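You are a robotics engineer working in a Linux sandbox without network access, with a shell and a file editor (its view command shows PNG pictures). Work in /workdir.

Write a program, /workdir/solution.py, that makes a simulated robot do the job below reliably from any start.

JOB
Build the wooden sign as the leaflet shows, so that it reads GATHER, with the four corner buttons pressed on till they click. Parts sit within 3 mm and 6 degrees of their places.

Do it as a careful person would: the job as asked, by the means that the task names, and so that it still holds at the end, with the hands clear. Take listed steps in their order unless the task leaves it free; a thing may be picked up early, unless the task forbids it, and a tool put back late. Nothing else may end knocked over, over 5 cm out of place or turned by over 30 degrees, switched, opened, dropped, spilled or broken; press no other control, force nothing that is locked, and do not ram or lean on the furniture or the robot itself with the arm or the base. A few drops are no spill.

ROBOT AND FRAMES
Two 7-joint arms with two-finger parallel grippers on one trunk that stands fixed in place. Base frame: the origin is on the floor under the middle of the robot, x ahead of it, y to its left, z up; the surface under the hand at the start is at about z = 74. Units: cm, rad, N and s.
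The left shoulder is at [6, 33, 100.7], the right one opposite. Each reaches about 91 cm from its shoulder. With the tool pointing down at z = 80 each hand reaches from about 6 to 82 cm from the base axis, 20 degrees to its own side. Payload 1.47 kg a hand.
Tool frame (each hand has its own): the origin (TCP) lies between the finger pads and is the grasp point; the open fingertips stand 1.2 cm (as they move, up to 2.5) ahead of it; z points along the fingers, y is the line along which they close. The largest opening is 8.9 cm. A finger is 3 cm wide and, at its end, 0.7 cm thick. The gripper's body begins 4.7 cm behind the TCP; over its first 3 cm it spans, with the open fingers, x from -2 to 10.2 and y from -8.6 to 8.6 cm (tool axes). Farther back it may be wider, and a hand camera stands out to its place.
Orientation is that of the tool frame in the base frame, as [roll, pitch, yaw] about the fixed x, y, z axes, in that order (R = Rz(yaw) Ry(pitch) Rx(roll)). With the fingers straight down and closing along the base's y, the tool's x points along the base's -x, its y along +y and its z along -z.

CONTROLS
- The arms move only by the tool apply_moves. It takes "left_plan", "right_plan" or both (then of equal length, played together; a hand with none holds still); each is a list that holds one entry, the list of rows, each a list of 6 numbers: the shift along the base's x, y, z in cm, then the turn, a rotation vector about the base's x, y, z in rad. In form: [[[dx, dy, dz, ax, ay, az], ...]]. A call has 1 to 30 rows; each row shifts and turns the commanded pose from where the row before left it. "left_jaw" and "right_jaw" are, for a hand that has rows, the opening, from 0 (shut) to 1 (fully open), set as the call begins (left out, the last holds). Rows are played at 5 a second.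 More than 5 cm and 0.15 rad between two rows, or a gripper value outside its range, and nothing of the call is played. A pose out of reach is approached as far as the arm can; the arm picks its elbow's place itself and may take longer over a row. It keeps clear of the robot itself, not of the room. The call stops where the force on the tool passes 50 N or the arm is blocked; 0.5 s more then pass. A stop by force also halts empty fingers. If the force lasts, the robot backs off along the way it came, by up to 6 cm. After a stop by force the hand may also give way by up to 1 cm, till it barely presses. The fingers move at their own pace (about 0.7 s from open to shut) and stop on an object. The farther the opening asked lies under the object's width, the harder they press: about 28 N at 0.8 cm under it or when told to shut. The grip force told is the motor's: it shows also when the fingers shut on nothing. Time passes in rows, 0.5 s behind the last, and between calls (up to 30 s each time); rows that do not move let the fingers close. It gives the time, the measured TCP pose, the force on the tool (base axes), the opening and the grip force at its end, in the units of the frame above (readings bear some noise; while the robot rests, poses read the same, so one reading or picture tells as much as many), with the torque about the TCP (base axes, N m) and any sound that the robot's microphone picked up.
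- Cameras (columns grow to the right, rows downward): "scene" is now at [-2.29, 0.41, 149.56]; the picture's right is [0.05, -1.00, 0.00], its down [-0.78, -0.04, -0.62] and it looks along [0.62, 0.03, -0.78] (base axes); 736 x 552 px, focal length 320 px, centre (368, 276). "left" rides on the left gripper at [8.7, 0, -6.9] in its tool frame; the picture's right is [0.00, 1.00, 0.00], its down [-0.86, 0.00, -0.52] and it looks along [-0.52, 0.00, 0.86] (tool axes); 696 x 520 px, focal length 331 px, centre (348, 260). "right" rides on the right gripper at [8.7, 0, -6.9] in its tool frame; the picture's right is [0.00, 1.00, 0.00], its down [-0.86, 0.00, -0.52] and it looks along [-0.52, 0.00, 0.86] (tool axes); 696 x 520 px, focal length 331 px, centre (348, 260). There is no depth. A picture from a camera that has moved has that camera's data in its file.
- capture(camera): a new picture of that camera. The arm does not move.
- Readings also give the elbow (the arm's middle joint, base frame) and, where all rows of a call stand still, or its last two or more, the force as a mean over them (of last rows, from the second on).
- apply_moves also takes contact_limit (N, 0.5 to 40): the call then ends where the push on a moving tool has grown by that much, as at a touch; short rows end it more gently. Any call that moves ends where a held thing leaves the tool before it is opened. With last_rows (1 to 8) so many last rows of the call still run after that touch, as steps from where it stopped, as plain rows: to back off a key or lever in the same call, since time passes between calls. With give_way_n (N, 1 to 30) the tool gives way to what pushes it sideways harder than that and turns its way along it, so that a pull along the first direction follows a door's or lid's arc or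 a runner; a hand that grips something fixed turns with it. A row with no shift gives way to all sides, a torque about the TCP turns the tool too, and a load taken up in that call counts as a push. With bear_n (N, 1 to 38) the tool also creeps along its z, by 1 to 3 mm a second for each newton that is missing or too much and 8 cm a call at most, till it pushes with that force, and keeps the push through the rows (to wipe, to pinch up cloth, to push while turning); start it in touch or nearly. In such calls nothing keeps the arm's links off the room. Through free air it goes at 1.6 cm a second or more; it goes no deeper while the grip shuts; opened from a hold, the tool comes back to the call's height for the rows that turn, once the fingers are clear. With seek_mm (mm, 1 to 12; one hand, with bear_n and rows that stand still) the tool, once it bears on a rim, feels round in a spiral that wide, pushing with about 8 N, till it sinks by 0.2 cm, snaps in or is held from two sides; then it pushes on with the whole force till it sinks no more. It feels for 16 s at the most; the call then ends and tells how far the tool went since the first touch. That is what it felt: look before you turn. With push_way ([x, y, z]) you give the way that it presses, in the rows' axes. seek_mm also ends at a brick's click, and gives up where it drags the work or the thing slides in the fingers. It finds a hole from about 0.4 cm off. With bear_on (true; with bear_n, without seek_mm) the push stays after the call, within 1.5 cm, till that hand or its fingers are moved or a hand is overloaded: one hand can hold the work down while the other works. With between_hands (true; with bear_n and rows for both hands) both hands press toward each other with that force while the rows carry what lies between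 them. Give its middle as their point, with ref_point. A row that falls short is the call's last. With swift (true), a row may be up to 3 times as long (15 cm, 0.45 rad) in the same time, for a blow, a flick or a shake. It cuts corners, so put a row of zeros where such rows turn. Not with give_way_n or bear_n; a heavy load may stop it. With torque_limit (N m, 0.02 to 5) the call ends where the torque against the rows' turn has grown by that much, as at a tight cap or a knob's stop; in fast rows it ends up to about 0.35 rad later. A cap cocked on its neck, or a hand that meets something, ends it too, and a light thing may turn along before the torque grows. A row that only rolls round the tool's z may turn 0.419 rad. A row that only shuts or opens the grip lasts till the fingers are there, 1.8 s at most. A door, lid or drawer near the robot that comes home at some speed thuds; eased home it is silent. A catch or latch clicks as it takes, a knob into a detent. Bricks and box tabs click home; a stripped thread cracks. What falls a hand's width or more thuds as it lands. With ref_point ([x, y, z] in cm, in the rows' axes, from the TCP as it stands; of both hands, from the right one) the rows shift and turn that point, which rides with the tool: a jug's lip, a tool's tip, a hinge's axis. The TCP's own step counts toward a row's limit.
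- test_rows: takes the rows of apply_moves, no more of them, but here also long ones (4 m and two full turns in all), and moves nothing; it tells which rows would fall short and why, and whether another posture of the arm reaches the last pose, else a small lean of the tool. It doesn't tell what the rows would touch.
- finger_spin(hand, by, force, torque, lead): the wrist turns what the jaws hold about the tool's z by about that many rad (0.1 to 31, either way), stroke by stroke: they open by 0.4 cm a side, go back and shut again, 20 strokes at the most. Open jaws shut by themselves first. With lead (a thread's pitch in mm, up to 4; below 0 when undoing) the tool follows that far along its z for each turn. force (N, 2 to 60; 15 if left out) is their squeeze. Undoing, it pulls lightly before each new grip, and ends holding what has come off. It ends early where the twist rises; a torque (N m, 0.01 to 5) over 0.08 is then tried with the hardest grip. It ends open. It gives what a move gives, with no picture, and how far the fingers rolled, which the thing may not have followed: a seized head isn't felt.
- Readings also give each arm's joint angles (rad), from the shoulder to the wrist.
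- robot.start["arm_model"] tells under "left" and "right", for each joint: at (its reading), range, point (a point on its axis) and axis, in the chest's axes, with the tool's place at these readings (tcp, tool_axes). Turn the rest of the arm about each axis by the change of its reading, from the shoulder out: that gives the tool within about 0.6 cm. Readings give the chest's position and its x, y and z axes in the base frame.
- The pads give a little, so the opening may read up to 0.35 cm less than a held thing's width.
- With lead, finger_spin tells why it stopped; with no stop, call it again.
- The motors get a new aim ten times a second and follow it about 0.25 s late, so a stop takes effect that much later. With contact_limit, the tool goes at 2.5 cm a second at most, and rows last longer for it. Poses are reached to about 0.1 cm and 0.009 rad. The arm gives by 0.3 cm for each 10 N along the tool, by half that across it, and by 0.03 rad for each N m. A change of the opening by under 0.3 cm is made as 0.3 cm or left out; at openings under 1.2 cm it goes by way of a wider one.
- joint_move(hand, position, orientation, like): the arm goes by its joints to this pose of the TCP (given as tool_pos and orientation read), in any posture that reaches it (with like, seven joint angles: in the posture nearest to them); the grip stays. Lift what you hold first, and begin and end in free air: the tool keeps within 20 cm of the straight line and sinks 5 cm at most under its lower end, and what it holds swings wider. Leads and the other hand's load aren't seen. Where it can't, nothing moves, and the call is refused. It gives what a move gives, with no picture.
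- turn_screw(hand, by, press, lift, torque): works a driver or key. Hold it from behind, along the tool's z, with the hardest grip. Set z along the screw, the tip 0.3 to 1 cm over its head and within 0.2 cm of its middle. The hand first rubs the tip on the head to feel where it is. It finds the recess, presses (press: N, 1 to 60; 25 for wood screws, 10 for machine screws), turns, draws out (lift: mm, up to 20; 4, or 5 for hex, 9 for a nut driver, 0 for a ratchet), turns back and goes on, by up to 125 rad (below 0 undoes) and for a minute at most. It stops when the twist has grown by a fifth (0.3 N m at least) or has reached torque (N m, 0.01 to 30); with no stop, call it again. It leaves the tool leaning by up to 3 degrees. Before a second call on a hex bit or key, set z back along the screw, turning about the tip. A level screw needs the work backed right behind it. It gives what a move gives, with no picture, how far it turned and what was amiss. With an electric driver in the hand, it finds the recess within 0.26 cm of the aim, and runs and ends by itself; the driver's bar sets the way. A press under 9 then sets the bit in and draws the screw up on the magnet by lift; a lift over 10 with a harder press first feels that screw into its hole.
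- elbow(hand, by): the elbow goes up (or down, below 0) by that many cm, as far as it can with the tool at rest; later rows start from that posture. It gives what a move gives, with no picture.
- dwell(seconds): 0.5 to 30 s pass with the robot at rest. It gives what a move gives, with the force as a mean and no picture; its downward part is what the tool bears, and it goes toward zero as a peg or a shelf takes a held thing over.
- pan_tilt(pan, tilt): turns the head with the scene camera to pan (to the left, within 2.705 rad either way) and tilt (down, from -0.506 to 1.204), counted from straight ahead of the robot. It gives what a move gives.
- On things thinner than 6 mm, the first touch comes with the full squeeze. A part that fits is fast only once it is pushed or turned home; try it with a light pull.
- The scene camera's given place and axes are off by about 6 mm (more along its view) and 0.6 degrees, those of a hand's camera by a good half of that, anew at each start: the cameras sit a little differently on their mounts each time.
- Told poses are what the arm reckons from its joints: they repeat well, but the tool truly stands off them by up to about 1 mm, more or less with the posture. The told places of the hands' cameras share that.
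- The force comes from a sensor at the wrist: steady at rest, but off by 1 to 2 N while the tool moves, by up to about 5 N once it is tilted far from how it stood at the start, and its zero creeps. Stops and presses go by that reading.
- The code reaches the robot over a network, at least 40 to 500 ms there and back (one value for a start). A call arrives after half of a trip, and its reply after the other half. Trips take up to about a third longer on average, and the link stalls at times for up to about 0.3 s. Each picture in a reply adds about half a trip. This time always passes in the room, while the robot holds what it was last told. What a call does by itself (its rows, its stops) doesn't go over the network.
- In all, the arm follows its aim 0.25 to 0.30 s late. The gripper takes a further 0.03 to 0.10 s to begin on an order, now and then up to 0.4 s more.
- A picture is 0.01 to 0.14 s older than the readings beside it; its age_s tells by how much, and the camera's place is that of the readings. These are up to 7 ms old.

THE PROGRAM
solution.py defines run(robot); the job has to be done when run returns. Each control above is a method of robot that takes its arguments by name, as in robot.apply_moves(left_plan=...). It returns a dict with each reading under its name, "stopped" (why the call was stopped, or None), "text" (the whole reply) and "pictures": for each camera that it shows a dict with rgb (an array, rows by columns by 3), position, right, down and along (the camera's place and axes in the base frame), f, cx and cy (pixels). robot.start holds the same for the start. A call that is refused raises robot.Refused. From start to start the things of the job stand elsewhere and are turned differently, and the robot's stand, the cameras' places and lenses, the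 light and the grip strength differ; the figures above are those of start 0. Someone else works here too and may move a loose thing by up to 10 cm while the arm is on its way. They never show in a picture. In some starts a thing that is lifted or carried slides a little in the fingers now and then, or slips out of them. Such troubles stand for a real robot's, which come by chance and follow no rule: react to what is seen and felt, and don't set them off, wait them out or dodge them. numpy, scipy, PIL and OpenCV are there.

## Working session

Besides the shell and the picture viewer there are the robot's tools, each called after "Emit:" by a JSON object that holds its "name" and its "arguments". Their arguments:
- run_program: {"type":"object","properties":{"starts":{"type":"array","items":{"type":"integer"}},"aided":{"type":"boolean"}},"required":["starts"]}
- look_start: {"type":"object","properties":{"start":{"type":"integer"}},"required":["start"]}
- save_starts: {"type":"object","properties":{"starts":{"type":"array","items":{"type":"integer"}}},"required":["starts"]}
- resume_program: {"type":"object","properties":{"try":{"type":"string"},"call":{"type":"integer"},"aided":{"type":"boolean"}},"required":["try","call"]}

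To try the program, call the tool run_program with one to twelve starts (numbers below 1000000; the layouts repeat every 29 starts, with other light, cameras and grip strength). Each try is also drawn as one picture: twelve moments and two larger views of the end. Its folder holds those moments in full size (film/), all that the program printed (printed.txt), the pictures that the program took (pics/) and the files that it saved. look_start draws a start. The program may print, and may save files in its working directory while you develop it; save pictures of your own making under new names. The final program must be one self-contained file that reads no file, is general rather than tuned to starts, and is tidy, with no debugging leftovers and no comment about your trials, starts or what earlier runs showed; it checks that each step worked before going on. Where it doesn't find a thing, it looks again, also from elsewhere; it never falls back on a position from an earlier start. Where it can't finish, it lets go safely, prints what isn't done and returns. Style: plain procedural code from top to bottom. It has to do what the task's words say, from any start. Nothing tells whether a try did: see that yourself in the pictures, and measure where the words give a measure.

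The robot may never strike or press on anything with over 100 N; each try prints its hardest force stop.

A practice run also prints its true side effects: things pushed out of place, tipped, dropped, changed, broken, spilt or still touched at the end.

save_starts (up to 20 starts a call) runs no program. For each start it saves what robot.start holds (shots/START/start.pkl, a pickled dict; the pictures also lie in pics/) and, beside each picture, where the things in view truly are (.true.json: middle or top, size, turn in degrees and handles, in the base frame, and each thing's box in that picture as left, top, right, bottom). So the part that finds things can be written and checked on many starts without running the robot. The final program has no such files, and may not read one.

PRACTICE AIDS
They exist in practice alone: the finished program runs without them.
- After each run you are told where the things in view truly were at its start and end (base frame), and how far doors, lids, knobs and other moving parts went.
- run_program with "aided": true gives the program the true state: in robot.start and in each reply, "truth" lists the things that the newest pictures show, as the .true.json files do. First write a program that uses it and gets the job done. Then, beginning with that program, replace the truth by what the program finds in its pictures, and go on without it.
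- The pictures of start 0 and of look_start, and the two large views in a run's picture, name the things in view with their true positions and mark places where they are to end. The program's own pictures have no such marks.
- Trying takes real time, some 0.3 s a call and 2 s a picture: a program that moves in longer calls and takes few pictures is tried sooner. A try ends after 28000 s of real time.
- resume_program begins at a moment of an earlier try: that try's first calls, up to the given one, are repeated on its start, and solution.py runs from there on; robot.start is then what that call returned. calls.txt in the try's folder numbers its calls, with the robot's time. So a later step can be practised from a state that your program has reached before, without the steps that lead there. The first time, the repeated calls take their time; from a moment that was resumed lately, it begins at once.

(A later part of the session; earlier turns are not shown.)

View /workdir/runs/031_start304/film.png

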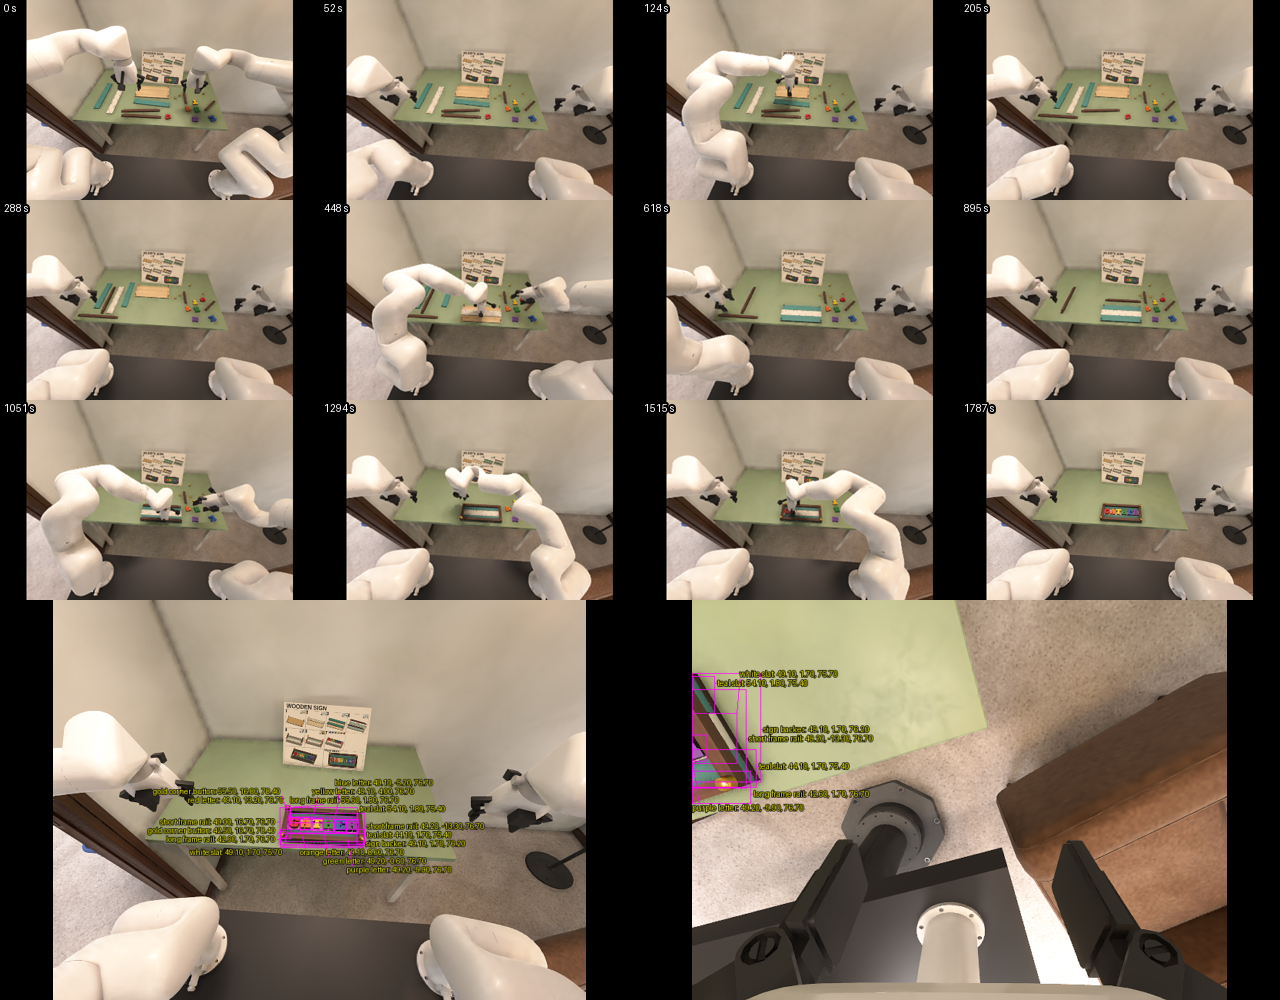

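```bash
cd /workdir; grep -B4 -A14 "PICK FAILED" runs/031_start305/dbg.txt | cut -c1-190 | head -24; echo; grep -B4 -A8 "PICK FAILED" runs/031_start306/dbg.txt | cut -c1-190; echo; grep -B9 -A8 "put_down button False" runs/031_start301/dbg.txt | cut -c1-190; grep -h INSPECT runs/031_*/dbg.txt | sed "s/'//g" | cut -c1-200
```

```text
  444 #271   study True v [92, 93] err [0.009 0.027 0.045] [-1.16  0.06 -0.22] inhand [0.009 0.027 0.045] [-1.16  0.06 -0.22] agree 0.79 0.90 sign [ 53.924   1.738 -89.808]
  444 #271   put_on teal slat True
  455 #276 PICK long rail right [ 71.082 -47.004  -0.26 ] hold [0.    0.    2.998] tilt 0.00 askew False cost 0.0 0.0 open 3.2 False 0
  457 #278   home_in long rail v [94] 0.74 [ 71.23  -47.06   -0.261]
  460 #280 PICK FAILED long rail 3.17 [-0.12, 0.883, -0.138, 1.255, 0.124, 1.009, -0.014]
  460 #280 TIDY long rail loose
  493 #305   home_in long rail v [101, 100, 102] 0.01 [ 72.023 -46.318  -0.224]
  493 #305   search long rail True [ 76.305 -47.07    2.881]
  517 #315   search long rail True [ 76.286 -47.093   2.88 ]
  517 #315   EXAMINED long rail loose v [104, 105, 106, 107] mid [ 76.293 -47.089  74.87 ] up [-0.001  0.001  1.   ] agree 0.73 []
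  517 #315 PICK long rail right [ 76.294 -47.09   -0.261] hold [-9.     0.     2.998] tilt 0.00 askew False cost 0.8 0.0 open 3.2 False 0
  537 #317   home_in long rail v [108] 0.80 [ 76.389 -47.075  -0.261]
  543 #321   play right 7 [ 0.  0. -2.  0.  0.  0.] {'contact_limit': 12} z 77.07 F [0.5, -0.3, 0.0] T [0.03, 0.07, 0.0] w 3.2 
  545 #323   jaw right 0 2.01
  547 #324   picked long rail 2.01 [-0.096, 0.679, -0.124, 1.477, 0.094, 0.993, 0.019]
  560 #331   study True v [110, 111] err [-0.217 -0.062  4.169] [ 0.07 -0.06 -0.21] inhand [-0.113  0.002 -0.062] [ 0.12 -0.1  -0.01] agree 0.80 0.85 sign [ 53.966   1.78  -89.855]
  562 #334   study True v [112, 113] err [-0.013 -0.022  3.755] [-0.17 -0.06 -0.24] inhand [-0.142 -0.006 -0.072] [-0.12 -0.11 -0.03] agree 0.83 0.85 sign [ 53.962   1.768 -89.846]
  564 #337   study True v [114, 115] err [0.009 0.051 2.982] [-0.16 -0.05 -0.27] inhand [-0.136 -0.006 -0.072] [-0.13 -0.09 -0.04] agree 0.81 0.88 sign [ 53.964   1.781 -89.831]
  576 #339   play right 46 [ 0.  0. -3.  0.  0.  0.] {'contact_limit': 12} z 78.96 F [0.1, -0.1, 0.3] T [0.13, 0.02, 0.01] w 2.01 

  646 #395   study True v [123] err [-0.001  0.031  0.146] [-0.22 -0.23  0.02] inhand [-0.001  0.031  0.146] [-0.22 -0.23  0.02] agree 0.63 0.86 sign [ 59.834  -2.301 -90.531]
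  646 #395   put_on button True
  651 #397 PICK button left [ 40.976 -18.799   0.594] hold [0.    0.    2.998] tilt 0.00 askew False cost 0.0 0.0 open 3.2 False 0
  655 #399   home_in button v [124] 0.78 [ 41.067 -18.874   0.559]
  658 #401 PICK FAILED button 3.17 [0.651, 0.784, 0.428, 1.504, -0.375, 0.939, 0.178]
  658 #401 TIDY button loose
  691 #426   home_in button v [133, 130, 126] 0.08 [ 40.313 -18.804   0.469]
  691 #426   search button True [ 41.464 -24.427   0.354]
  713 #436   search button True [ 41.472 -24.42    0.378]
  713 #436   EXAMINED button loose v [134, 135, 136, 137] mid [ 41.46  -24.425  74.795] up [ 0.001 -0.     1.   ] agree 0.92 []
  713 #436 PICK button right [ 51.199 -31.043   0.062] hold [-0.196  0.     3.292] tilt 0.25 askew False cost 0.5 0.0 open 3.2 False 0
  724 #438   home_in button v [138] 0.89 [ 51.178 -31.03    0.068]
  730 #442   play right 7 [ 0.   0.  -1.9  0.   0.   0. ] {'contact_limit': 12} z 77.28 F [0.8, -0.2, -0.6] T [0.03, 0.09, -0.03] w 3.17 

  209 #85   put_down long rail True
  214 #87 PICK button left [57.263  5.965  0.889] hold [0.    0.    2.998] tilt 0.00 askew False cost 0.0 0.0 open 3.2 [45.    27.     0.524] None
  218 #89   home_in button v [22] 0.76 [57.284  5.979  0.905]
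  226 #93   play left 7 [ 0.  0. -2.  0.  0.  0.] {'contact_limit': 12} z 76.79 F [-0.1, 0.0, 0.1] T [0.01, -0.02, 0.01] w 3.23 
  228 #95   jaw left 0 2.01
  231 #96   picked button 2.01 [0.312, 0.524, 0.199, 1.747, -0.126, 0.883, -0.187]
  242 #100   play left 15 [ 0.   0.  -5.6  0.   0.   0. ] {'contact_limit': 12} z 77.51 F [0.0, 0.0, 0.1] T [0.01, 0.0, 0.01] w 2.01 
  245 #101   play left 7 [ 0.   0.  -0.7  0.   0.   0. ] {'contact_limit': 6.0} z 76.84 F [0.1, -0.1, 0.0] T [0.03, 0.0, 0.01] w 2.01 
  253 #107   home_in button v [24] 0.49 [44.98  27.033  0.49 ]
  253 #107   put_down button False
  253 #107 TIDY button loose
  318 #141   search button True [44.964 26.975  0.343]
  318 #141   EXAMINED button loose v [33, 34, 35, 36] mid [44.959 27.    74.744] up [0. 0. 1.] agree 0.91 []
  331 #143   home_in backer v [37] 0.91 [70.313  4.239 -1.488]
  341 #147   play left 16 [ 0.   0.  -4.8  0.   0.   0. ] {'contact_limit': 12} z 76.72 F [0.2, -0.2, 0.0] T [0.04, 0.03, 0.0] w 8.09 
  344 #149   jaw left 0 7.21
  354 #151   play left 40 [-19.641   1.276   0.      0.      0.      0.092] {'contact_limit': 15} z 76.76 F [0.7, -0.2, 0.2] T [0.01, -0.08, 0.06] w 7.21 
  364 #156 DRAWN [51.928  5.921 -1.402]
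 1133 #717 INSPECT v 216 [wh 0.96, te 0.95, te 0.95, lo 0.94, lo 0.94, sh 0.87, sh 0.90, bu 0.84, bu 0.82, bu 0.83, bu 0.84, G 0.94, A 0.91, T 0.94, H 0.87, E 0.90, R 0.86]
 1554 #786 INSPECT v 228 [wh 0.97, te 0.96, te 0.73, lo 0.99, lo 0.90, sh 0.91, sh 0.88, bu 0.84, bu 0.75, bu 0.83, bu 0.80, G 0.93, A 0.94, T 0.91, H 0.90, E 0.89, R 0.92]
 1245 #749 INSPECT v 215 [wh 0.88, te 0.90, te 0.90, lo 0.98, lo 0.97, sh 0.89, sh 0.82, bu 0.82, bu 0.79, bu 0.83, bu 0.82, G 0.95, A 0.91, T 0.92, H 0.85, E 0.89, R 0.91]
 1409 #852 INSPECT v 250 [wh 0.98, te 0.96, te 0.97, lo 0.98, lo 0.90, sh 0.89, sh 0.86, bu 0.79, bu 0.83, bu 0.81, bu 0.79, G 0.93, A 0.92, T 0.94, H 0.83, E 0.91, R 0.85]
 1780 #947 INSPECT v 259 [wh 0.95, te 0.73, te 0.98, lo 0.93, lo 0.88, sh 0.86, sh 0.88, bu 0.85, bu 0.77, bu 0.84, bu 0.85, G 0.94, A 0.93, T 0.93, H 0.85, E 0.90, R 0.93]
 1295 #790 INSPECT v 239 [wh 0.97, te 0.96, te 0.98, lo 0.96, lo 0.94, sh 0.87, sh 0.88, bu 0.81, bu 0.84, bu 0.82, bu 0.79, G 0.92, A 0.92, T 0.94, H 0.84, E 0.87, R 0.90]
 1228 #754 INSPECT v 219 [wh 0.95, te 0.92, te 0.97, lo 0.99, lo 0.91, sh 0.86, sh 0.89, bu 0.85, bu 0.83, bu 0.81, bu 0.84, G 0.96, A 0.94, T 0.95, H 0.89, E 0.91, R 0.93]
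 1276 #775 INSPECT v 225 [wh 0.96, te 0.98, te 0.93, lo 0.97, lo 0.95, sh 0.87, sh 0.86, bu 0.83, bu 0.84, bu 0.82, bu 0.79, G 0.92, A 0.92, T 0.94, H 0.85, E 0.90, R 0.92]
```

Emit:
{"name": "run_program", "arguments": {"starts": [308,309,310,311,312,313,314,315]}}

```text
start 308: the program ran to its end; ended at 1768 s after 889 calls; force stops 0; side effects: none; picture: runs/032_start308/film.png
truly, at the start (base frame, cm): sign backer middle [66.2, -4.0, 76.2], turned -90.0 degrees; teal slat middle [59.9, 21.9, 74.5], turned -8.0 degrees; long frame rail middle [44.9, -4.1, 74.8], turned -87.0 degrees; short frame rail middle [78.9, -21.6, 74.8], turned 173.0 degrees; teal slat middle [79.2, 42.1, 74.5], turned 176.0 degrees; long frame rail middle [49.8, -2.8, 74.8], turned -91.0 degrees; short frame rail middle [78.9, -45.5, 74.8], turned -8.0 degrees; red letter middle [68.2, -28.5, 74.8], turned 12.0 degrees; orange letter middle [45.7, -24.2, 74.8], turned 82.0 degrees; yellow letter middle [55.9, -29.9, 74.8], turned 162.0 degrees; green letter middle [44.0, -47.4, 74.8], turned 150.0 degrees; blue letter middle [61.4, -55.7, 74.8], turned 136.0 degrees; purple letter middle [58.3, -44.4, 74.8], turned -150.0 degrees; white slat middle [61.5, 33.1, 74.8], turned 3.0 degrees; gold corner button middle [53.8, -7.6, 74.8], turned -178.0 degrees; gold corner button middle [62.5, -24.5, 74.8], turned -19.0 degrees
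truly, at the end (base frame, cm): sign backer middle [61.3, -4.4, 76.2], turned -90.0 degrees; teal slat middle [66.3, -4.3, 75.4], turned 90.0 degrees; long frame rail middle [67.8, -4.4, 76.7], turned 90.0 degrees; short frame rail middle [61.2, 10.6, 76.7], turned 90.0 degrees; teal slat middle [56.3, -4.4, 75.4], turned -90.0 degrees; long frame rail middle [54.7, -4.4, 76.7], turned -90.0 degrees; short frame rail middle [61.4, -19.3, 76.7], turned 90.0 degrees; red letter middle [61.2, 7.1, 76.7], turned -90.0 degrees; orange letter middle [61.3, 2.5, 76.7], turned -90.0 degrees; yellow letter middle [61.3, -2.0, 76.7], turned -90.0 degrees; green letter middle [61.4, -6.6, 76.7], turned -90.0 degrees; blue letter middle [61.4, -11.2, 76.7], turned -90.0 degrees; purple letter middle [61.4, -15.8, 76.7], turned -90.0 degrees; white slat middle [61.3, -4.4, 75.7], turned -90.0 degrees; gold corner button middle [67.8, -19.3, 78.4], turned -118.0 degrees; gold corner button middle [54.7, 10.6, 78.4], turned -19.0 degrees
The sign is built and reads GATHER.
  SLIP ['long rail'] [46.3, -4.23, 83.14]
  TRAVEL SHORT right [56.038 -4.13  83.111] [-9.738 -0.1    0.029] [-0.001  0.005  2.798] [0.579, 0.271, 0.042
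  put_on long rail False
TIDY long rail held
  put_on long rail False
TIDY long rail held
  SINK FAILED button
  SINK FAILED button
placed 17 pics 271 cpu 129

start 309: the program ran to its end; ended at 1536 s after 861 calls; force stops 0; side effects: none; picture: runs/032_start309/film.png
truly, at the start (base frame, cm): sign backer middle [66.2, 6.0, 76.2], turned -90.0 degrees; teal slat middle [57.5, 27.6, 74.5], turned 174.0 degrees; long frame rail middle [43.2, 2.1, 74.8], turned -97.0 degrees; short frame rail middle [64.4, -13.1, 74.8], turned -93.0 degrees; teal slat middle [71.3, 53.1, 74.5], turned -158.0 degrees; long frame rail middle [51.7, 6.0, 74.8], turned -90.0 degrees; short frame rail middle [83.6, -14.8, 74.8], turned 75.0 degrees; red letter middle [60.4, -39.2, 74.8], turned 110.0 degrees; orange letter middle [60.2, -19.4, 74.8], turned 56.0 degrees; yellow letter middle [49.5, -36.3, 74.8], turned -48.0 degrees; green letter middle [57.6, -30.9, 74.8], turned -66.0 degrees; blue letter middle [49.3, -23.9, 74.8], turned -60.0 degrees; purple letter middle [44.5, -45.5, 74.8], turned -95.0 degrees; white slat middle [58.1, 38.8, 74.8], turned -4.0 degrees; gold corner button middle [76.5, -7.8, 74.8], turned 98.0 degrees; gold corner button middle [80.2, -32.9, 74.8], turned 161.0 degrees
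truly, at the end (base frame, cm): sign backer middle [49.3, 0.3, 76.2], turned -89.0 degrees; teal slat middle [54.3, 0.4, 75.4], turned 91.0 degrees; long frame rail middle [42.8, 0.2, 76.7], turned -89.0 degrees; short frame rail middle [49.1, 15.3, 76.7], turned -89.0 degrees; teal slat middle [44.3, 0.2, 75.4], turned -89.0 degrees; long frame rail middle [55.9, 0.4, 76.7], turned 91.0 degrees; short frame rail middle [49.6, -14.7, 76.7], turned 91.0 degrees; red letter middle [49.1, 11.7, 76.7], turned -89.0 degrees; orange letter middle [49.3, 7.2, 76.7], turned -89.0 degrees; yellow letter middle [49.3, 2.5, 76.7], turned -89.0 degrees; green letter middle [49.4, -2.0, 76.7], turned -89.0 degrees; blue letter middle [49.5, -6.7, 76.7], turned -89.0 degrees; purple letter middle [49.6, -11.3, 76.7], turned -89.0 degrees; white slat middle [49.3, 0.2, 75.7], turned -89.0 degrees; gold corner button middle [56.1, -14.6, 78.4], turned 115.0 degrees; gold corner button middle [43.1, -14.8, 78.4], turned 107.0 degrees
The sign is built and reads GATHER.
  SINK FAILED short rail
  SINK FAILED short rail
  put_on button False
TIDY button held
placed 17 pics 259 cpu 103

start 310: the program ran to its end; ended at 1425 s after 827 calls; force stops 0; side effects: none; picture: runs/032_start310/film.png
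truly, at the start (base frame, cm): sign backer middle [68.4, 1.5, 76.2], turned -86.0 degrees; teal slat middle [74.1, 26.7, 74.5], turned -10.0 degrees; long frame rail middle [51.3, 6.4, 74.8], turned -91.0 degrees; short frame rail middle [65.6, -24.4, 74.8], turned -107.0 degrees; teal slat middle [73.1, 51.2, 74.5], turned 175.0 degrees; long frame rail middle [55.7, 0.1, 74.8], turned -90.0 degrees; short frame rail middle [84.0, -22.9, 74.8], turned -13.0 degrees; red letter middle [76.6, -36.1, 74.8], turned 166.0 degrees; orange letter middle [52.3, -22.6, 74.8], turned -83.0 degrees; yellow letter middle [84.3, -35.5, 74.8], turned 120.0 degrees; green letter middle [55.4, -36.6, 74.8], turned 21.0 degrees; blue letter middle [75.7, -51.0, 74.8], turned 179.0 degrees; purple letter middle [47.1, -29.7, 74.8], turned -154.0 degrees; white slat middle [76.1, 37.5, 74.8], turned -5.0 degrees; gold corner button middle [76.9, -27.6, 74.8], turned -178.0 degrees; gold corner button middle [59.8, -43.0, 74.8], turned -97.0 degrees
truly, at the end (base frame, cm): sign backer middle [54.0, 1.9, 76.2], turned -89.0 degrees; teal slat middle [59.0, 2.0, 75.4], turned 91.0 degrees; long frame rail middle [60.5, 2.0, 76.7], turned 91.0 degrees; short frame rail middle [53.6, 16.9, 76.7], turned -89.0 degrees; teal slat middle [49.0, 1.7, 75.4], turned -89.0 degrees; long frame rail middle [47.5, 1.7, 76.7], turned -89.0 degrees; short frame rail middle [54.4, -13.1, 76.7], turned 91.0 degrees; red letter middle [53.8, 13.4, 76.7], turned -89.0 degrees; orange letter middle [53.9, 8.8, 76.7], turned -88.0 degrees; yellow letter middle [54.0, 4.2, 76.7], turned -89.0 degrees; green letter middle [54.1, -0.4, 76.7], turned -89.0 degrees; blue letter middle [54.2, -5.0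, 76.7], turned -89.0 degrees; purple letter middle [54.3, -9.5, 76.7], turned -89.0 degrees; white slat middle [54.1, 1.9, 75.7], turned -89.0 degrees; gold corner button middle [60.2, 17.0, 78.4], turned -97.0 degrees; gold corner button middle [47.2, 16.7, 78.4], turned -99.0 degrees
The sign is built and reads GATHER.
  SLIP ['E'] [58.56, -36.24, 83.32]
  TRAVEL SHORT right [54.372 -5.23  83.266] [  4.188 -31.01    0.054] [ 0.003 -0.003 -1.255] [-0.077, 0.253, -
  put_on E False
TIDY E held
placed 17 pics 237 cpu 119

start 311: the program ran to its end; ended at 1638 s after 790 calls; force stops 0; side effects: none; picture: runs/032_start311/film.png
truly, at the start (base frame, cm): sign backer middle [67.9, 1.7, 76.2], turned -91.0 degrees; teal slat middle [61.9, 22.3, 74.5], turned 1.0 degrees; long frame rail middle [47.0, 1.4, 74.8], turned -91.0 degrees; short frame rail middle [69.7, -18.2, 74.8], turned -86.0 degrees; teal slat middle [65.9, 46.4, 74.5], turned -15.0 degrees; long frame rail middle [53.6, -3.5, 74.8], turned -95.0 degrees; short frame rail middle [79.4, -25.2, 74.8], turned 71.0 degrees; red letter middle [77.8, -33.9, 74.8], turned 14.0 degrees; orange letter middle [46.4, -20.8, 74.8], turned -21.0 degrees; yellow letter middle [63.8, -51.6, 74.8], turned -81.0 degrees; green letter middle [67.5, -35.6, 74.8], turned -29.0 degrees; blue letter middle [54.6, -37.6, 74.8], turned 98.0 degrees; purple letter middle [48.3, -28.1, 74.8], turned -75.0 degrees; white slat middle [64.9, 33.0, 74.8], turned -4.0 degrees; gold corner button middle [61.1, -39.8, 74.8], turned -28.0 degrees; gold corner button middle [53.2, -44.6, 74.8], turned 132.0 degrees
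truly, at the end (base frame, cm): sign backer middle [49.1, 0.4, 76.2], turned -90.0 degrees; teal slat middle [44.1, 0.4, 75.4], turned -90.0 degrees; long frame rail middle [55.6, 0.4, 76.7], turned 90.0 degrees; short frame rail middle [49.1, 15.4, 76.7], turned -90.0 degrees; teal slat middle [54.1, 0.4, 75.4], turned 90.0 degrees; long frame rail middle [42.5, 0.4, 76.7], turned -90.0 degrees; short frame rail middle [49.2, -14.6, 76.7], turned 90.0 degrees; red letter middle [49.1, 11.8, 76.7], turned -90.0 degrees; orange letter middle [49.1, 7.3, 76.7], turned -90.0 degrees; yellow letter middle [49.1, 2.6, 76.7], turned -90.0 degrees; green letter middle [49.1, -1.9, 76.7], turned -90.0 degrees; blue letter middle [49.2, -6.5, 76.7], turned -90.0 degrees; purple letter middle [49.1, -11.2, 76.7], turned -90.0 degrees; white slat middle [49.1, 0.4, 75.7], turned -90.0 degrees; gold corner button middle [55.6, -14.6, 78.4], turned -73.0 degrees; gold corner button middle [42.6, -14.6, 78.4], turned 102.0 degrees
The sign is built and reads GATHER.
  SLIP ['E'] [54.6, -37.58, 82.87]
PICK FAILED E 1.12 [-0.18, 0.255, 0.089, 2.152, -0.035, 0.733, 1.372]
TIDY E held
placed 17 pics 236 cpu 100

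start 312: the program ran to its end; ended at 1388 s after 763 calls; force stops 0; side effects: none; picture: runs/032_start312/film.png
truly, at the start (base frame, cm): sign backer middle [64.8, 11.5, 76.2], turned -93.0 degrees; teal slat middle [58.4, 33.9, 74.5], turned -1.0 degrees; long frame rail middle [45.6, 8.8, 74.8], turned -88.0 degrees; short frame rail middle [78.3, -12.7, 74.8], turned 172.0 degrees; teal slat middle [62.0, 58.4, 74.5], turned 146.0 degrees; long frame rail middle [52.6, 10.3, 74.8], turned -86.0 degrees; short frame rail middle [59.1, -16.3, 74.8], turned -98.0 degrees; red letter middle [44.2, -22.3, 74.8], turned 2.0 degrees; orange letter middle [45.5, -15.5, 74.8], turned -87.0 degrees; yellow letter middle [52.2, -29.5, 74.8], turned 107.0 degrees; green letter middle [87.8, -35.0, 74.8], turned 180.0 degrees; blue letter middle [63.8, -36.4, 74.8], turned -131.0 degrees; purple letter middle [71.4, -14.8, 74.8], turned 55.0 degrees; white slat middle [62.0, 41.4, 74.8], turned 0.0 degrees; gold corner button middle [82.2, 15.1, 74.8], turned -70.0 degrees; gold corner button middle [70.9, -23.3, 74.8], turned 130.0 degrees
truly, at the end (base frame, cm): sign backer middle [49.6, 5.8, 76.2], turned -89.0 degrees; teal slat middle [54.7, 6.0, 75.4], turned 91.0 degrees; long frame rail middle [43.1, 5.7, 76.7], turned -89.0 degrees; short frame rail middle [50.0, -9.1, 76.7], turned 91.0 degrees; teal slat middle [44.6, 5.7, 75.4], turned -89.0 degrees; long frame rail middle [56.2, 6.0, 76.7], turned -89.0 degrees; short frame rail middle [49.3, 20.8, 76.7], turned -89.0 degrees; red letter middle [49.3, 17.3, 76.7], turned -89.0 degrees; orange letter middle [49.5, 12.7, 76.7], turned -88.0 degrees; yellow letter middle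 [49.5, 8.1, 76.7], turned -89.0 degrees; green letter middle [49.7, 3.5, 76.7], turned -89.0 degrees; blue letter middle [49.8, -1.1, 76.7], turned -89.0 degrees; purple letter middle [49.8, -5.7, 76.7], turned -88.0 degrees; white slat middle [49.6, 5.8, 75.7], turned -89.0 degrees; gold corner button middle [56.4, -9.0, 78.4], turned -161.0 degrees; gold corner button middle [55.8, 21.0, 78.4], turned -112.0 degrees
The sign is built and reads GATHER.

placed 17 pics 230 cpu 88

start 313: the program ran to its end; ended at 1390 s after 724 calls; force stops 0; side effects: none; picture: runs/032_start313/film.png
truly, at the start (base frame, cm): sign backer middle [65.1, -1.4, 76.2], turned -90.0 degrees; teal slat middle [60.2, 22.2, 74.5], turned -1.0 degrees; long frame rail middle [45.5, 1.0, 74.8], turned -90.0 degrees; short frame rail middle [65.0, -21.7, 74.8], turned -88.0 degrees; teal slat middle [61.5, 44.6, 74.5], turned -163.0 degrees; long frame rail middle [41.1, -0.7, 74.8], turned -91.0 degrees; short frame rail middle [74.3, -27.6, 74.8], turned -80.0 degrees; red letter middle [45.6, -36.4, 74.8], turned 149.0 degrees; orange letter middle [53.3, -37.0, 74.8], turned 52.0 degrees; yellow letter middle [49.3, -27.8, 74.8], turned 117.0 degrees; green letter middle [82.9, -35.9, 74.8], turned 15.0 degrees; blue letter middle [68.7, -42.3, 74.8], turned 147.0 degrees; purple letter middle [52.9, -44.8, 74.8], turned -125.0 degrees; white slat middle [61.4, 32.2, 74.8], turned 4.0 degrees; gold corner button middle [77.5, 2.4, 74.8], turned 9.0 degrees; gold corner button middle [48.3, -19.0, 74.8], turned -110.0 degrees
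truly, at the end (base frame, cm): sign backer middle [56.1, 0.0, 76.2], turned -89.0 degrees; teal slat middle [61.1, 0.0, 75.4], turned 91.0 degrees; long frame rail middle [49.6, -0.1, 76.7], turned -89.0 degrees; short frame rail middle [56.3, -15.0, 76.7], turned -89.0 degrees; teal slat middle [51.1, -0.1, 75.4], turned -89.0 degrees; long frame rail middle [62.6, 0.1, 76.7], turned 91.0 degrees; short frame rail middle [55.9, 15.0, 76.7], turned -89.0 degrees; red letter middle [55.9, 11.5, 76.7], turned -89.0 degrees; orange letter middle [56.0, 6.9, 76.7], turned -89.0 degrees; yellow letter middle [56.0, 2.3, 76.7], turned -89.0 degrees; green letter middle [56.2, -2.2, 76.7], turned -89.0 degrees; blue letter middle [56.2, -6.8, 76.7], turned -89.0 degrees; purple letter middle [56.3, -11.4, 76.7], turned -89.0 degrees; white slat middle [56.1, 0.0, 75.7], turned -89.0 degrees; gold corner button middle [62.8, -14.9, 78.4], turned -32.0 degrees; gold corner button middle [49.4, 14.9, 78.4], turned -145.0 degrees
The sign is built and reads GATHER.
PICK FAILED button 3.23 [-0.079, 0.443, 0.166, 2.03, -0.529, 0.635, 1.573]
TIDY button loose
placed 17 pics 225 cpu 96

start 314: the program ran to its end; ended at 2331 s after 1104 calls; force stops 0; side effects: none; picture: runs/032_start314/film.png
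truly, at the start (base frame, cm): sign backer middle [64.2, 8.5, 76.2], turned -96.0 degrees; teal slat middle [60.2, 29.5, 74.5], turned 0.0 degrees; long frame rail middle [46.0, 4.2, 74.8], turned -91.0 degrees; short frame rail middle [90.1, -21.0, 74.8], turned -178.0 degrees; teal slat middle [67.5, 51.0, 74.5], turned 12.0 degrees; long frame rail middle [51.3, 9.4, 74.8], turned -90.0 degrees; short frame rail middle [70.7, -24.2, 74.8], turned -123.0 degrees; red letter middle [53.2, -31.3, 74.8], turned -4.0 degrees; orange letter middle [55.1, -21.5, 74.8], turned 114.0 degrees; yellow letter middle [72.9, -34.4, 74.8], turned -171.0 degrees; green letter middle [44.5, -43.7, 74.8], turned -113.0 degrees; blue letter middle [54.9, -13.3, 74.8], turned 129.0 degrees; purple letter middle [44.3, -23.1, 74.8], turned 85.0 degrees; white slat middle [61.9, 36.4, 74.8], turned 1.0 degrees; gold corner button middle [68.8, -11.5, 74.8], turned -78.0 degrees; gold corner button middle [71.0, -41.2, 74.8], turned -167.0 degrees
truly, at the end (base frame, cm): sign backer middle [49.5, 0.1, 76.2], turned -89.0 degrees; teal slat middle [44.4, 0.1, 75.4], turned -89.0 degrees; long frame rail middle [43.0, 0.1, 76.7], turned 91.0 degrees; short frame rail middle [49.7, -14.9, 76.7], turned -89.0 degrees; teal slat middle [54.5, 0.2, 75.4], turned 91.0 degrees; long frame rail middle [56.0, 0.2, 76.7], turned -89.0 degrees; short frame rail middle [49.3, 15.1, 76.7], turned -89.0 degrees; red letter middle [49.3, 11.6, 76.7], turned -89.0 degrees; orange letter middle [49.4, 6.9, 76.7], turned -89.0 degrees; yellow letter middle [49.4, 2.4, 76.7], turned -89.0 degrees; green letter middle [49.5, -2.2, 76.7], turned -89.0 degrees; blue letter middle [49.6, -6.8, 76.7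], turned -89.0 degrees; purple letter middle [49.7, -11.4, 76.7], turned -89.0 degrees; white slat middle [49.5, 0.1, 75.7], turned -89.0 degrees; gold corner button middle [55.8, 15.2, 78.4], turned 73.0 degrees; gold corner button middle [42.8, 15.1, 78.4], turned 124.0 degrees
The sign is built and reads GATHER.
  SLIP ['long rail'] [52.16, -13.58, 83.19]
  TRAVEL SHORT right [ 56.062 -25.     83.166] [-3.902 11.42   0.024] [0.    0.004 0.557] [0.384, 0.286, 0.016
  put_down long rail False
TIDY long rail held
  SLIP ['teal slat'] [62.27, 29.42, 82.96]
PICK FAILED teal slat 1.8 [0.065, 0.468, 0.0, 1.827, 0.0, 0.843, 0.058]
TIDY teal slat held
  SLIP ['teal slat'] [55.95, 35.07, 82.96]
  TRAVEL SHORT left [56.038 25.    83.02 ] [-0.088 10.07  -0.06 ] [ 0.003 -0.     0.005] [0.08, 0.288, -0.124,
  put_on teal slat False
placed 17 pics 317 cpu 213

start 315: the program ran to its end; ended at 1876 s after 1036 calls; force stops 0; side effects: none; picture: runs/032_start315/film.png
truly, at the start (base frame, cm): sign backer middle [64.0, 5.0, 76.2], turned -93.0 degrees; teal slat middle [57.9, 30.5, 74.5], turned 0.0 degrees; long frame rail middle [44.5, 9.1, 74.8], turned -89.0 degrees; short frame rail middle [77.5, -1.8, 74.8], turned -16.0 degrees; teal slat middle [59.6, 52.0, 74.5], turned 20.0 degrees; long frame rail middle [52.6, 9.6, 74.8], turned -89.0 degrees; short frame rail middle [62.0, -23.3, 74.8], turned -82.0 degrees; red letter middle [81.1, -33.6, 74.8], turned -128.0 degrees; orange letter middle [43.8, -42.8, 74.8], turned -60.0 degrees; yellow letter middle [53.9, -16.5, 74.8], turned 170.0 degrees; green letter middle [59.4, -29.5, 74.8], turned 13.0 degrees; blue letter middle [46.6, -15.8, 74.8], turned -112.0 degrees; purple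 letter middle [49.7, -31.6, 74.8], turned -163.0 degrees; white slat middle [71.4, 39.4, 74.8], turned -3.0 degrees; gold corner button middle [69.6, -33.2, 74.8], turned -156.0 degrees; gold corner button middle [74.3, -16.5, 74.8], turned -128.0 degrees
truly, at the end (base frame, cm): sign backer middle [58.5, -3.8, 76.2], turned -80.0 degrees; teal slat middle [63.4, -2.9, 75.4], turned 100.0 degrees; long frame rail middle [52.1, -4.9, 76.7], turned 100.0 degrees; short frame rail middle [61.0, -18.6, 76.7], turned -80.0 degrees; teal slat middle [53.5, -4.7, 75.4], turned -80.0 degrees; long frame rail middle [64.9, -2.7, 76.7], turned 100.0 degrees; short frame rail middle [56.0, 11.0, 76.7], turned -80.0 degrees; red letter middle [56.6, 7.6, 76.7], turned -80.0 degrees; orange letter middle [57.3, 3.0, 76.7], turned -80.0 degrees; yellow letter middle [58.2, -1.5, 76.7], turned -80.0 degrees; green letter middle [58.9, -6.0, 76.7], turned -80.0 degrees; blue letter middle [59.7, -10.6, 76.7], turned -80.0 degrees; purple letter middle [60.4, -15.1, 76.7], turned -80.0 degrees; white slat middle [58.5, -3.8, 75.7], turned -80.0 degrees; gold corner button middle [49.6, 9.9, 78.4], turned -138.0 degrees; gold corner button middle [54.6, -19.7, 78.4], turned 157.0 degrees
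The sign is built and reads GATHER.
  SLIP ['long rail'] [53.62, -0.05, 83.09]
  TRAVEL SHORT right [ 56.118 -25.     83.132] [-2.498 24.95  -0.042] [0.002 0.    1.331] [0.476, 0.518, 0.148
  put_down long rail False
TIDY long rail held
  SLIP ['teal slat'] [60.53, 52.3, 81.27]
PICK FAILED teal slat 0.0 [-0.154, 0.55, -0.215, 1.765, 0.148, 0.838, -0.087]
TIDY teal slat held
  SLIP ['teal slat'] [53.72, -6.53, 82.83]
  put_on teal slat False
TIDY teal slat held
placed 17 pics 309 cpu 197
```

```bash
cd /workdir; grep -B12 "put_on long rail False" runs/032_start308/dbg.txt | tail -13 | cut -c1-200; echo; grep -B8 -A22 -m1 "SINK FAILED button" runs/032_start308/dbg.txt | cut -c1-200
```

```text
  489 #236   TRAVEL SHORT right [56.038 -4.13  83.111] [-9.738 -0.1    0.029] [-0.001  0.005  2.798] [0.579, 0.271, 0.042, 2.117, -0.021, 0.754, -0.592] stopped in row 4 (right hand): the held thing l
  489 #236   put_on long rail False
  489 #236 TIDY long rail held
  531 #261   search long rail True [45.593 -4.122  1.441]
  560 #271   search long rail True [45.592 -4.129  1.442]
  560 #271   EXAMINED long rail loose v [83, 84, 85, 86] mid [45.586 -4.141 74.762] up [0.    0.001 1.   ] agree 0.65 []
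  560 #271 PICK long rail right [49.822 -2.863  1.55 ] hold [-3.     0.     2.998] tilt 0.00 askew False cost 0.2 0.0 open 3.1 False 0
  579 #273   home_in long rail v [87] 0.72 [49.815 -2.896  1.55 ]
  587 #277   play right 7 [ 0.  0. -2.  0.  0.  0.] {'contact_limit': 12} z 76.94 F [0.4, 0.4, -0.6] T [-0.07, 0.07, 0.0] w 3.08 
  590 #279   jaw right 0 2.0
  592 #280   picked long rail 2.0 [0.469, 0.328, 0.091, 2.035, -0.04, 0.782, -0.962]
  599 #285   study False v [89, 90] err [-0.557  0.037  4.13 ] [-0.11  1.24 -0.17] inhand [-0.481  0.006 -0.173] [-0.27  1.43 -0.07] agree 0.25 0.87 sign [ 61.079  -4.069 -89.985]
  599 #285   put_on long rail False

 1216 #600   study True v [186] err [0.064 0.093 2.098] [ 0.22 -0.55 -0.  ] inhand [-0.137  0.002  0.107] [ 0.02 -0.15 -0.05] agree 0.71 0.86 sign [ 61.194  -4.147 -90.258]
 1218 #602   study True v [187] err [ 0.002 -0.025  2.062] [0.17 0.13 0.03] inhand [-0.155  0.001  0.086] [-0.09  0.03 -0.05] agree 0.69 0.87 sign [ 61.23   -4.152 -90.299]
 1221 #604   study True v [188] err [ 0.012 -0.028  2.189] [0.24 0.29 0.01] inhand [-0.143  0.002  0.115] [-0.02  0.19 -0.05] agree 0.70 0.89 sign [ 61.242  -4.161 -90.284]
 1223 #606   study True v [189] err [-0.028 -0.096  1.388] [0.28 0.04 0.01] inhand [-0.164  0.011  0.067] [ 0.02 -0.05 -0.06] agree 0.68 0.89 sign [ 61.228  -4.139 -90.281]
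 1226 #608   study True v [190] err [-0.028  0.016  1.378] [ 0.32 -0.    0.01] inhand [-0.173  0.014  0.054] [ 0.06 -0.1  -0.07] agree 0.66 0.83 sign [ 61.218  -4.14  -90.283]
 1228 #610   study True v [191] err [-0.01  -0.015  1.391] [-0.27  0.03  0.06] inhand [-0.154  0.003  0.076] [-0.03 -0.12 -0.05] agree 0.63 0.84 sign [ 61.237  -4.145 -90.303]
 1236 #611   play right 27 [ 0.   0.  -1.1  0.   0.   0. ] {'contact_limit': 12} z 81.06 F [-2.7, 1.6, 7.1] T [-0.07, 0.14, 0.02] w 1.96 
 1236 #612   study True v [192] err [-0.13   0.001  0.635] [-0.32  0.2   0.09] inhand [-0.145 -0.003  0.085] [-0.09 -0.09 -0.04] agree 0.65 0.84 sign [ 61.231  -4.154 -90.253]
 1236 #612   SINK FAILED button
 1239 #614   study True v [193] err [-0.187  0.055  1.727] [-0.34  0.13 -0.09] inhand [-0.171  0.003  0.072] [-0.11  0.   -0.05] agree 0.66 0.86 sign [ 61.17   -4.292 -90.161]
 1242 #616   study True v [194] err [ 0.053 -0.087  2.221] [ 0.13  0.2  -0.02] inhand [-0.125 -0.008  0.131] [-0.08  0.1  -0.02] agree 0.74 0.83 sign [ 61.173  -4.297 -90.186]
 1244 #618   study True v [195] err [0.024 0.057 2.056] [ 0.17  0.14 -0.13] inhand [-0.167  0.003  0.078] [-0.05  0.06 -0.06] agree 0.73 0.81 sign [ 61.205  -4.301 -90.145]
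 1246 #620   study True v [196] err [ 0.027 -0.041  2.188] [ 0.14  0.29 -0.09] inhand [-0.152  0.001  0.107] [-0.09  0.21 -0.05] agree 0.70 0.89 sign [ 61.168  -4.287 -90.172]
 1249 #622   study True v [197] err [ 0.09  -0.058  1.434] [ 0.17  0.1  -0.06] inhand [-0.105 -0.011  0.142] [-0.05  0.02 -0.01] agree 0.72 0.88 sign [ 61.18   -4.299 -90.163]
 1251 #624   study True v [198] err [-0.059  0.071  1.266] [ 0.14 -0.01 -0.09] inhand [-0.165  0.004  0.066] [-0.07 -0.1  -0.05] agree 0.67 0.82 sign [ 61.175  -4.308 -90.162]
 1254 #626   study True v [199] err [ 0.032 -0.04   1.34 ] [ 0.14  0.13 -0.06] inhand [-0.174  0.005  0.051] [-0.08  0.03 -0.06] agree 0.66 0.87 sign [ 61.199  -4.292 -90.208]
 1263 #628   play right 30 [ 0.   0.  -1.1  0.   0.   0. ] {'contact_limit': 12} z 81.17 F [-1.4, -0.2, 8.5] T [-0.14, 0.17, 0.0] w 1.96 
 1263 #629   study True v [200] err [-0.049  0.099  0.721] [ 0.45 -0.04 -0.17] inhand [-0.167  0.01   0.058] [ 0.05 -0.16 -0.08] agree 0.66 0.85 sign [ 61.196  -4.314 -90.121]
 1263 #629   SINK FAILED button
 1266 #631   study True v [201] err [ 0.006 -0.029  1.594] [ 0.1  -0.01 -0.09] inhand [-0.175  0.006  0.056] [-0.11 -0.09 -0.06] agree 0.67 0.88 sign [ 61.204  -4.306 -90.186]
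 1269 #633   study True v [202] err [ 0.025 -0.06   2.274] [ 0.12  0.21 -0.12] inhand [-0.167  0.004  0.08 ] [-0.09  0.14 -0.05] agree 0.67 0.85 sign [ 61.195  -4.293 -90.152]
 1271 #635   study True v [203] err [0.083 0.035 2.22 ] [ 0.08  0.09 -0.04] inhand [-0.126 -0.009  0.126] [-0.14  0.01 -0.01] agree 0.76 0.87 sign [ 61.169  -4.309 -90.195]
 1274 #637   study True v [204] err [-0.011  0.044  2.124] [ 0.12  0.12 -0.01] inhand [-0.122 -0.01   0.132] [-0.1   0.02 -0.01] agree 0.79 0.88 sign [ 61.205  -4.288 -90.221]
 1276 #639   study True v [205] err [-0.056  0.053  1.3  ] [ 0.13  0.05 -0.08] inhand [-0.15  0.    0.09] [-0.09 -0.02 -0.04] agree 0.71 0.85 sign [ 61.194  -4.312 -90.173]
 1278 #641   study True v [206] err [0.071 0.044 1.312] [ 0.17  0.19 -0.07] inhand [-0.132 -0.     0.116] [-0.05  0.12 -0.05] agree 0.71 0.81 sign [ 61.186  -4.306 -90.186]
 1281 #643   study True v [207] err [-0.024  0.052  1.328] [ 0.16  0.22 -0.03] inhand [-0.127 -0.002  0.126] [-0.05  0.13 -0.05] agree 0.73 0.82 sign [ 61.19   -4.307 -90.22 ]
 1290 #645   play right 30 [ 0.   0.  -1.1  0.   0.   0. ] {'contact_limit': 12} z 80.65 F [2.0, 0.9, -0.2] T [-0.18, -0.02, 0.01] w 1.96 
 1290 #646   study True v [208] err [-0.197 -0.024  0.186] [ 0.34 -0.12 -0.3 ] inhand [-0.171  0.011  0.051] [ 0.04 -0.22 -0.06] agree 0.65 0.88 sign [ 61.238  -4.367 -89.985]
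 1290 #647   SOUND heard: snap []
 1294 #647   play right 12 [ 0.   0.  -1.1  0.   0.   0. ] {'contact_limit': 30} z 80.31 F [-6.9, -1.2, 15.7] T [-0.27, 0.21, 0.0] w 1.96 
 1303 #653   study True v [209] err [0.    0.004 0.138] [-0.81 -0.33 -0.02] inhand [0.    0.004 0.138] [-0.81 -0.33 -0.02] agree 0.71 0.87 sign [ 61.208  -4.362 -89.948]
```

```bash
cd /workdir && grep -B9 -A20 -m1 "SINK FAILED short" runs/032_start309/dbg.txt | cut -c1-200; echo; grep -B12 -A6 "put_on button False" runs/032_start309/dbg.txt | cut -c1-200
```

```text
  677 #377   jaw right 0 1.99
  679 #378   picked short rail 1.99 [0.175, 0.595, -0.042, 1.611, 0.021, 0.935, -0.922]
  686 #382   study True v [119] err [-0.043  0.073  4.477] [-0.1   0.49 -0.36] inhand [-0.014  0.025  0.043] [-0.17  0.42 -0.06] agree 0.67 0.91 sign [ 49.102   0.22  -88.933]
  688 #384   study True v [120] err [-0.063 -0.069  2.915] [-0.22 -0.05  0.16] inhand [-0.023  0.023  0.048] [-0.27  0.33 -0.1 ] agree 0.82 0.95 sign [ 49.093   0.217 -88.954]
  690 #386   study True v [121] err [0.034 0.022 2.915] [-0.19 -0.08  0.17] inhand [-0.028  0.024  0.048] [-0.25  0.31 -0.1 ] agree 0.80 0.95 sign [ 49.096   0.25  -88.978]
  692 #388   study True v [122] err [0.081 0.037 2.151] [-0.11 -0.19  0.2 ] inhand [-0.028  0.025  0.038] [-0.19  0.22 -0.08] agree 0.73 0.94 sign [ 49.108   0.232 -88.991]
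  694 #390   study True v [123] err [-0.007  0.042  2.153] [-0.15 -0.05  0.19] inhand [-0.018  0.023  0.047] [-0.22  0.34 -0.09] agree 0.86 0.92 sign [ 49.118   0.216 -88.971]
  708 #392   play right 56 [ 0.   0.  -2.2  0.   0.   0. ] {'contact_limit': 12} z 78.97 F [-0.1, -0.3, 0.3] T [-0.02, -0.06, -0.03] w 1.99 
  708 #393   study False v [124] err [ 0.053 -0.009  0.024] [0.13 0.07 0.3 ] inhand [0.002 0.033 0.034] [ 0.04  0.34 -0.04] agree 0.39 0.86 sign [ 49.136   0.207 -89.079]
  708 #393   SINK FAILED short rail
  712 #395   study True v [125] err [0.015 0.038 2.813] [-0.1  -0.12  0.18] inhand [-0.025  0.025  0.046] [-0.16  0.26 -0.11] agree 0.84 0.95 sign [ 49.098   0.244 -89.002]
  713 #397   study True v [126] err [0.014 0.034 2.912] [-0.1  -0.12  0.21] inhand [-0.025  0.025  0.047] [-0.16  0.27 -0.1 ] agree 0.76 0.95 sign [ 49.1    0.24 -89.03]
  715 #399   study True v [127] err [0.039 0.067 2.113] [-0.03 -0.13  0.22] inhand [-0.024  0.026  0.045] [-0.1   0.26 -0.08] agree 0.85 0.93 sign [ 49.1     0.249 -89.007]
  717 #401   study True v [128] err [ 0.036 -0.036  2.114] [-0.07 -0.13  0.22] inhand [-0.019  0.025  0.044] [-0.13  0.27 -0.09] agree 0.89 0.94 sign [ 49.11   0.25 -89.02]
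  731 #403   play right 56 [ 0.   0.  -2.2  0.   0.   0. ] {'contact_limit': 12} z 78.95 F [-0.4, -0.2, 1.4] T [-0.01, -0.12, -0.02] w 1.99 
  731 #404   study True v [129] err [ 0.043 -0.009  0.028] [0.07 0.15 0.37] inhand [-0.001  0.034  0.039] [ 0.01  0.36 -0.02] agree 0.59 0.85 sign [ 49.143   0.301 -89.142]
  739 #410   study True v [130] err [ 0.01  -0.007  0.051] [0.73 0.45 0.2 ] inhand [ 0.01  -0.007  0.051] [0.73 0.45 0.2 ] agree 0.81 0.92 sign [ 49.135   0.297 -89.097]
  739 #410   put_on short rail True
  747 #413 PICK short rail right [ 83.464 -14.689   2.887] hold [ 2.444 -0.     3.412] tilt 0.50 askew False cost 1.3 0.0 open 3.2 False 0
  751 #415   home_in short rail v [131] 0.89 [ 83.485 -14.693   2.887]
  758 #419   play right 7 [ 0.  0. -2.  0.  0.  0.] {'contact_limit': 12} z 77.36 F [-0.9, -0.5, -0.1] T [0.08, -0.15, 0.07] w 3.15 
  760 #421   jaw right 0 1.99
  762 #422   picked short rail 1.99 [0.264, 0.963, 0.052, 1.129, -0.48, 0.667, 0.866]
  768 #426   study True v [133] err [ 0.045 -0.021  4.451] [-0.13  0.02 -0.18] inhand [0.009 0.031 0.031] [-0.14  0.2  -0.21] agree 0.87 0.95 sign [ 49.141   0.337 -89.009]
  771 #428   study True v [134] err [0.027 0.01  2.955] [-0.15 -0.11 -0.14] inhand [0.002 0.03  0.028] [-0.16  0.08 -0.2 ] agree 0.85 0.95 sign [ 49.148   0.339 -89.047]
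  772 #430   study True v [135] err [0.019 0.015 2.145] [-0.13 -0.2  -0.19] inhand [-0.003  0.029  0.027] [-0.14  0.   -0.2 ] agree 0.80 0.94 sign [ 49.152   0.343 -89.016]
  786 #432   play right 56 [ 0.   0.  -2.2  0.   0.   0. ] {'contact_limit': 12} z 79.89 F [-1.4, -1.0, 1.4] T [0.07, -0.22, 0.04] w 1.99 stopped in row 24 (right hand): the force on the tool changed 
  786 #433   study True v [136] err [-0.087 -0.014  0.716] [-0.18 -2.53 -0.21] inhand [-0.103  0.041  0.149] [-0.2  -2.33 -0.31] agree 0.64 0.91 sign [ 49.14    0.331 -89.103]
  786 #433   SINK FAILED short rail
  789 #435   study True v [137] err [ 0.05  -0.001  2.68 ] [-0.19 -3.08  0.04] inhand [ 0.067  0.028 -0.096] [-0.2  -2.9  -0.04] agree 0.86 0.95 sign [ 49.138   0.378 -89.07 ]

  983 #549   SOUND heard: snap []
  987 #549   play right 12 [ 0.   0.  -1.1  0.   0.   0. ] {'contact_limit': 30} z 80.92 F [-7.3, -4.3, 18.9] T [-0.2, 0.11, 0.01] w 1.99 
  995 #555   study True v [173] err [-0.004  0.011  0.056] [ 0.11 -0.58 -0.  ] inhand [-0.004  0.011  0.056] [ 0.11 -0.58 -0.  ] agree 0.63 0.86 sign [ 49.175   0.322 -89.144]
  995 #555   put_on button True
 1000 #557 PICK button right [76.422 -7.745  0.386] hold [-0.196  0.     3.292] tilt 0.25 askew False cost 0.5 0.1 open 3.2 False 0
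 1004 #559   home_in button v [174] 0.67 [76.04  -7.715  0.434]
 1011 #563   play right 7 [ 0.  0. -2.  0.  0.  0.] {'contact_limit': 12} z 77.19 F [-0.8, 0.0, -0.3] T [0.0, -0.14, 0.01] w 3.19 
 1014 #565   jaw right 0 1.96
 1016 #566   picked button 1.96 [0.333, 0.958, 0.068, 1.056, -0.195, 0.908, 0.527]
 1024 #570   study True v [176] err [-0.069  0.     2.796] [ 0.07 -0.34 -0.02] inhand [-0.102 -0.018  0.051] [ 0.29 -0.3  -0.01] agree 0.53 0.76 sign [ 49.152   0.329 -89.127]
 1026 #572   study True v [177] err [0.001 0.041 2.224] [0.08 0.13 0.02] inhand [-0.099 -0.016  0.057] [ 0.29 -0.33 -0.01] agree 0.48 0.76 sign [ 49.15    0.336 -89.153]
 1028 #574   study False v [178] err [-0.019  0.038  2.136] [0.1  0.16 0.06] inhand [-0.095 -0.017  0.056] [ 0.28 -0.3  -0.01] agree 0.40 0.76 sign [ 49.151   0.329 -89.205]
 1028 #574   put_on button False
 1028 #574 TIDY button held
 1040 #578   play right 15 [ 0.   0.  -5.6  0.   0.   0. ] {'contact_limit': 12} z 78.02 F [-0.5, -0.1, -0.3] T [0.02, -0.11, 0.0] w 1.96 
 1043 #579   play right 7 [ 0.   0.  -0.7  0.   0.   0. ] {'contact_limit': 6.0} z 77.24 F [-0.7, 0.1, -0.2] T [0.0, -0.13, 0.01] w 1.96 
 1050 #585   home_in button v [179] 0.61 [ 62.151 -11.943  -0.106]
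 1050 #585   put_down button True
 1110 #619   search button True [ 62.416 -11.925   0.297]
```

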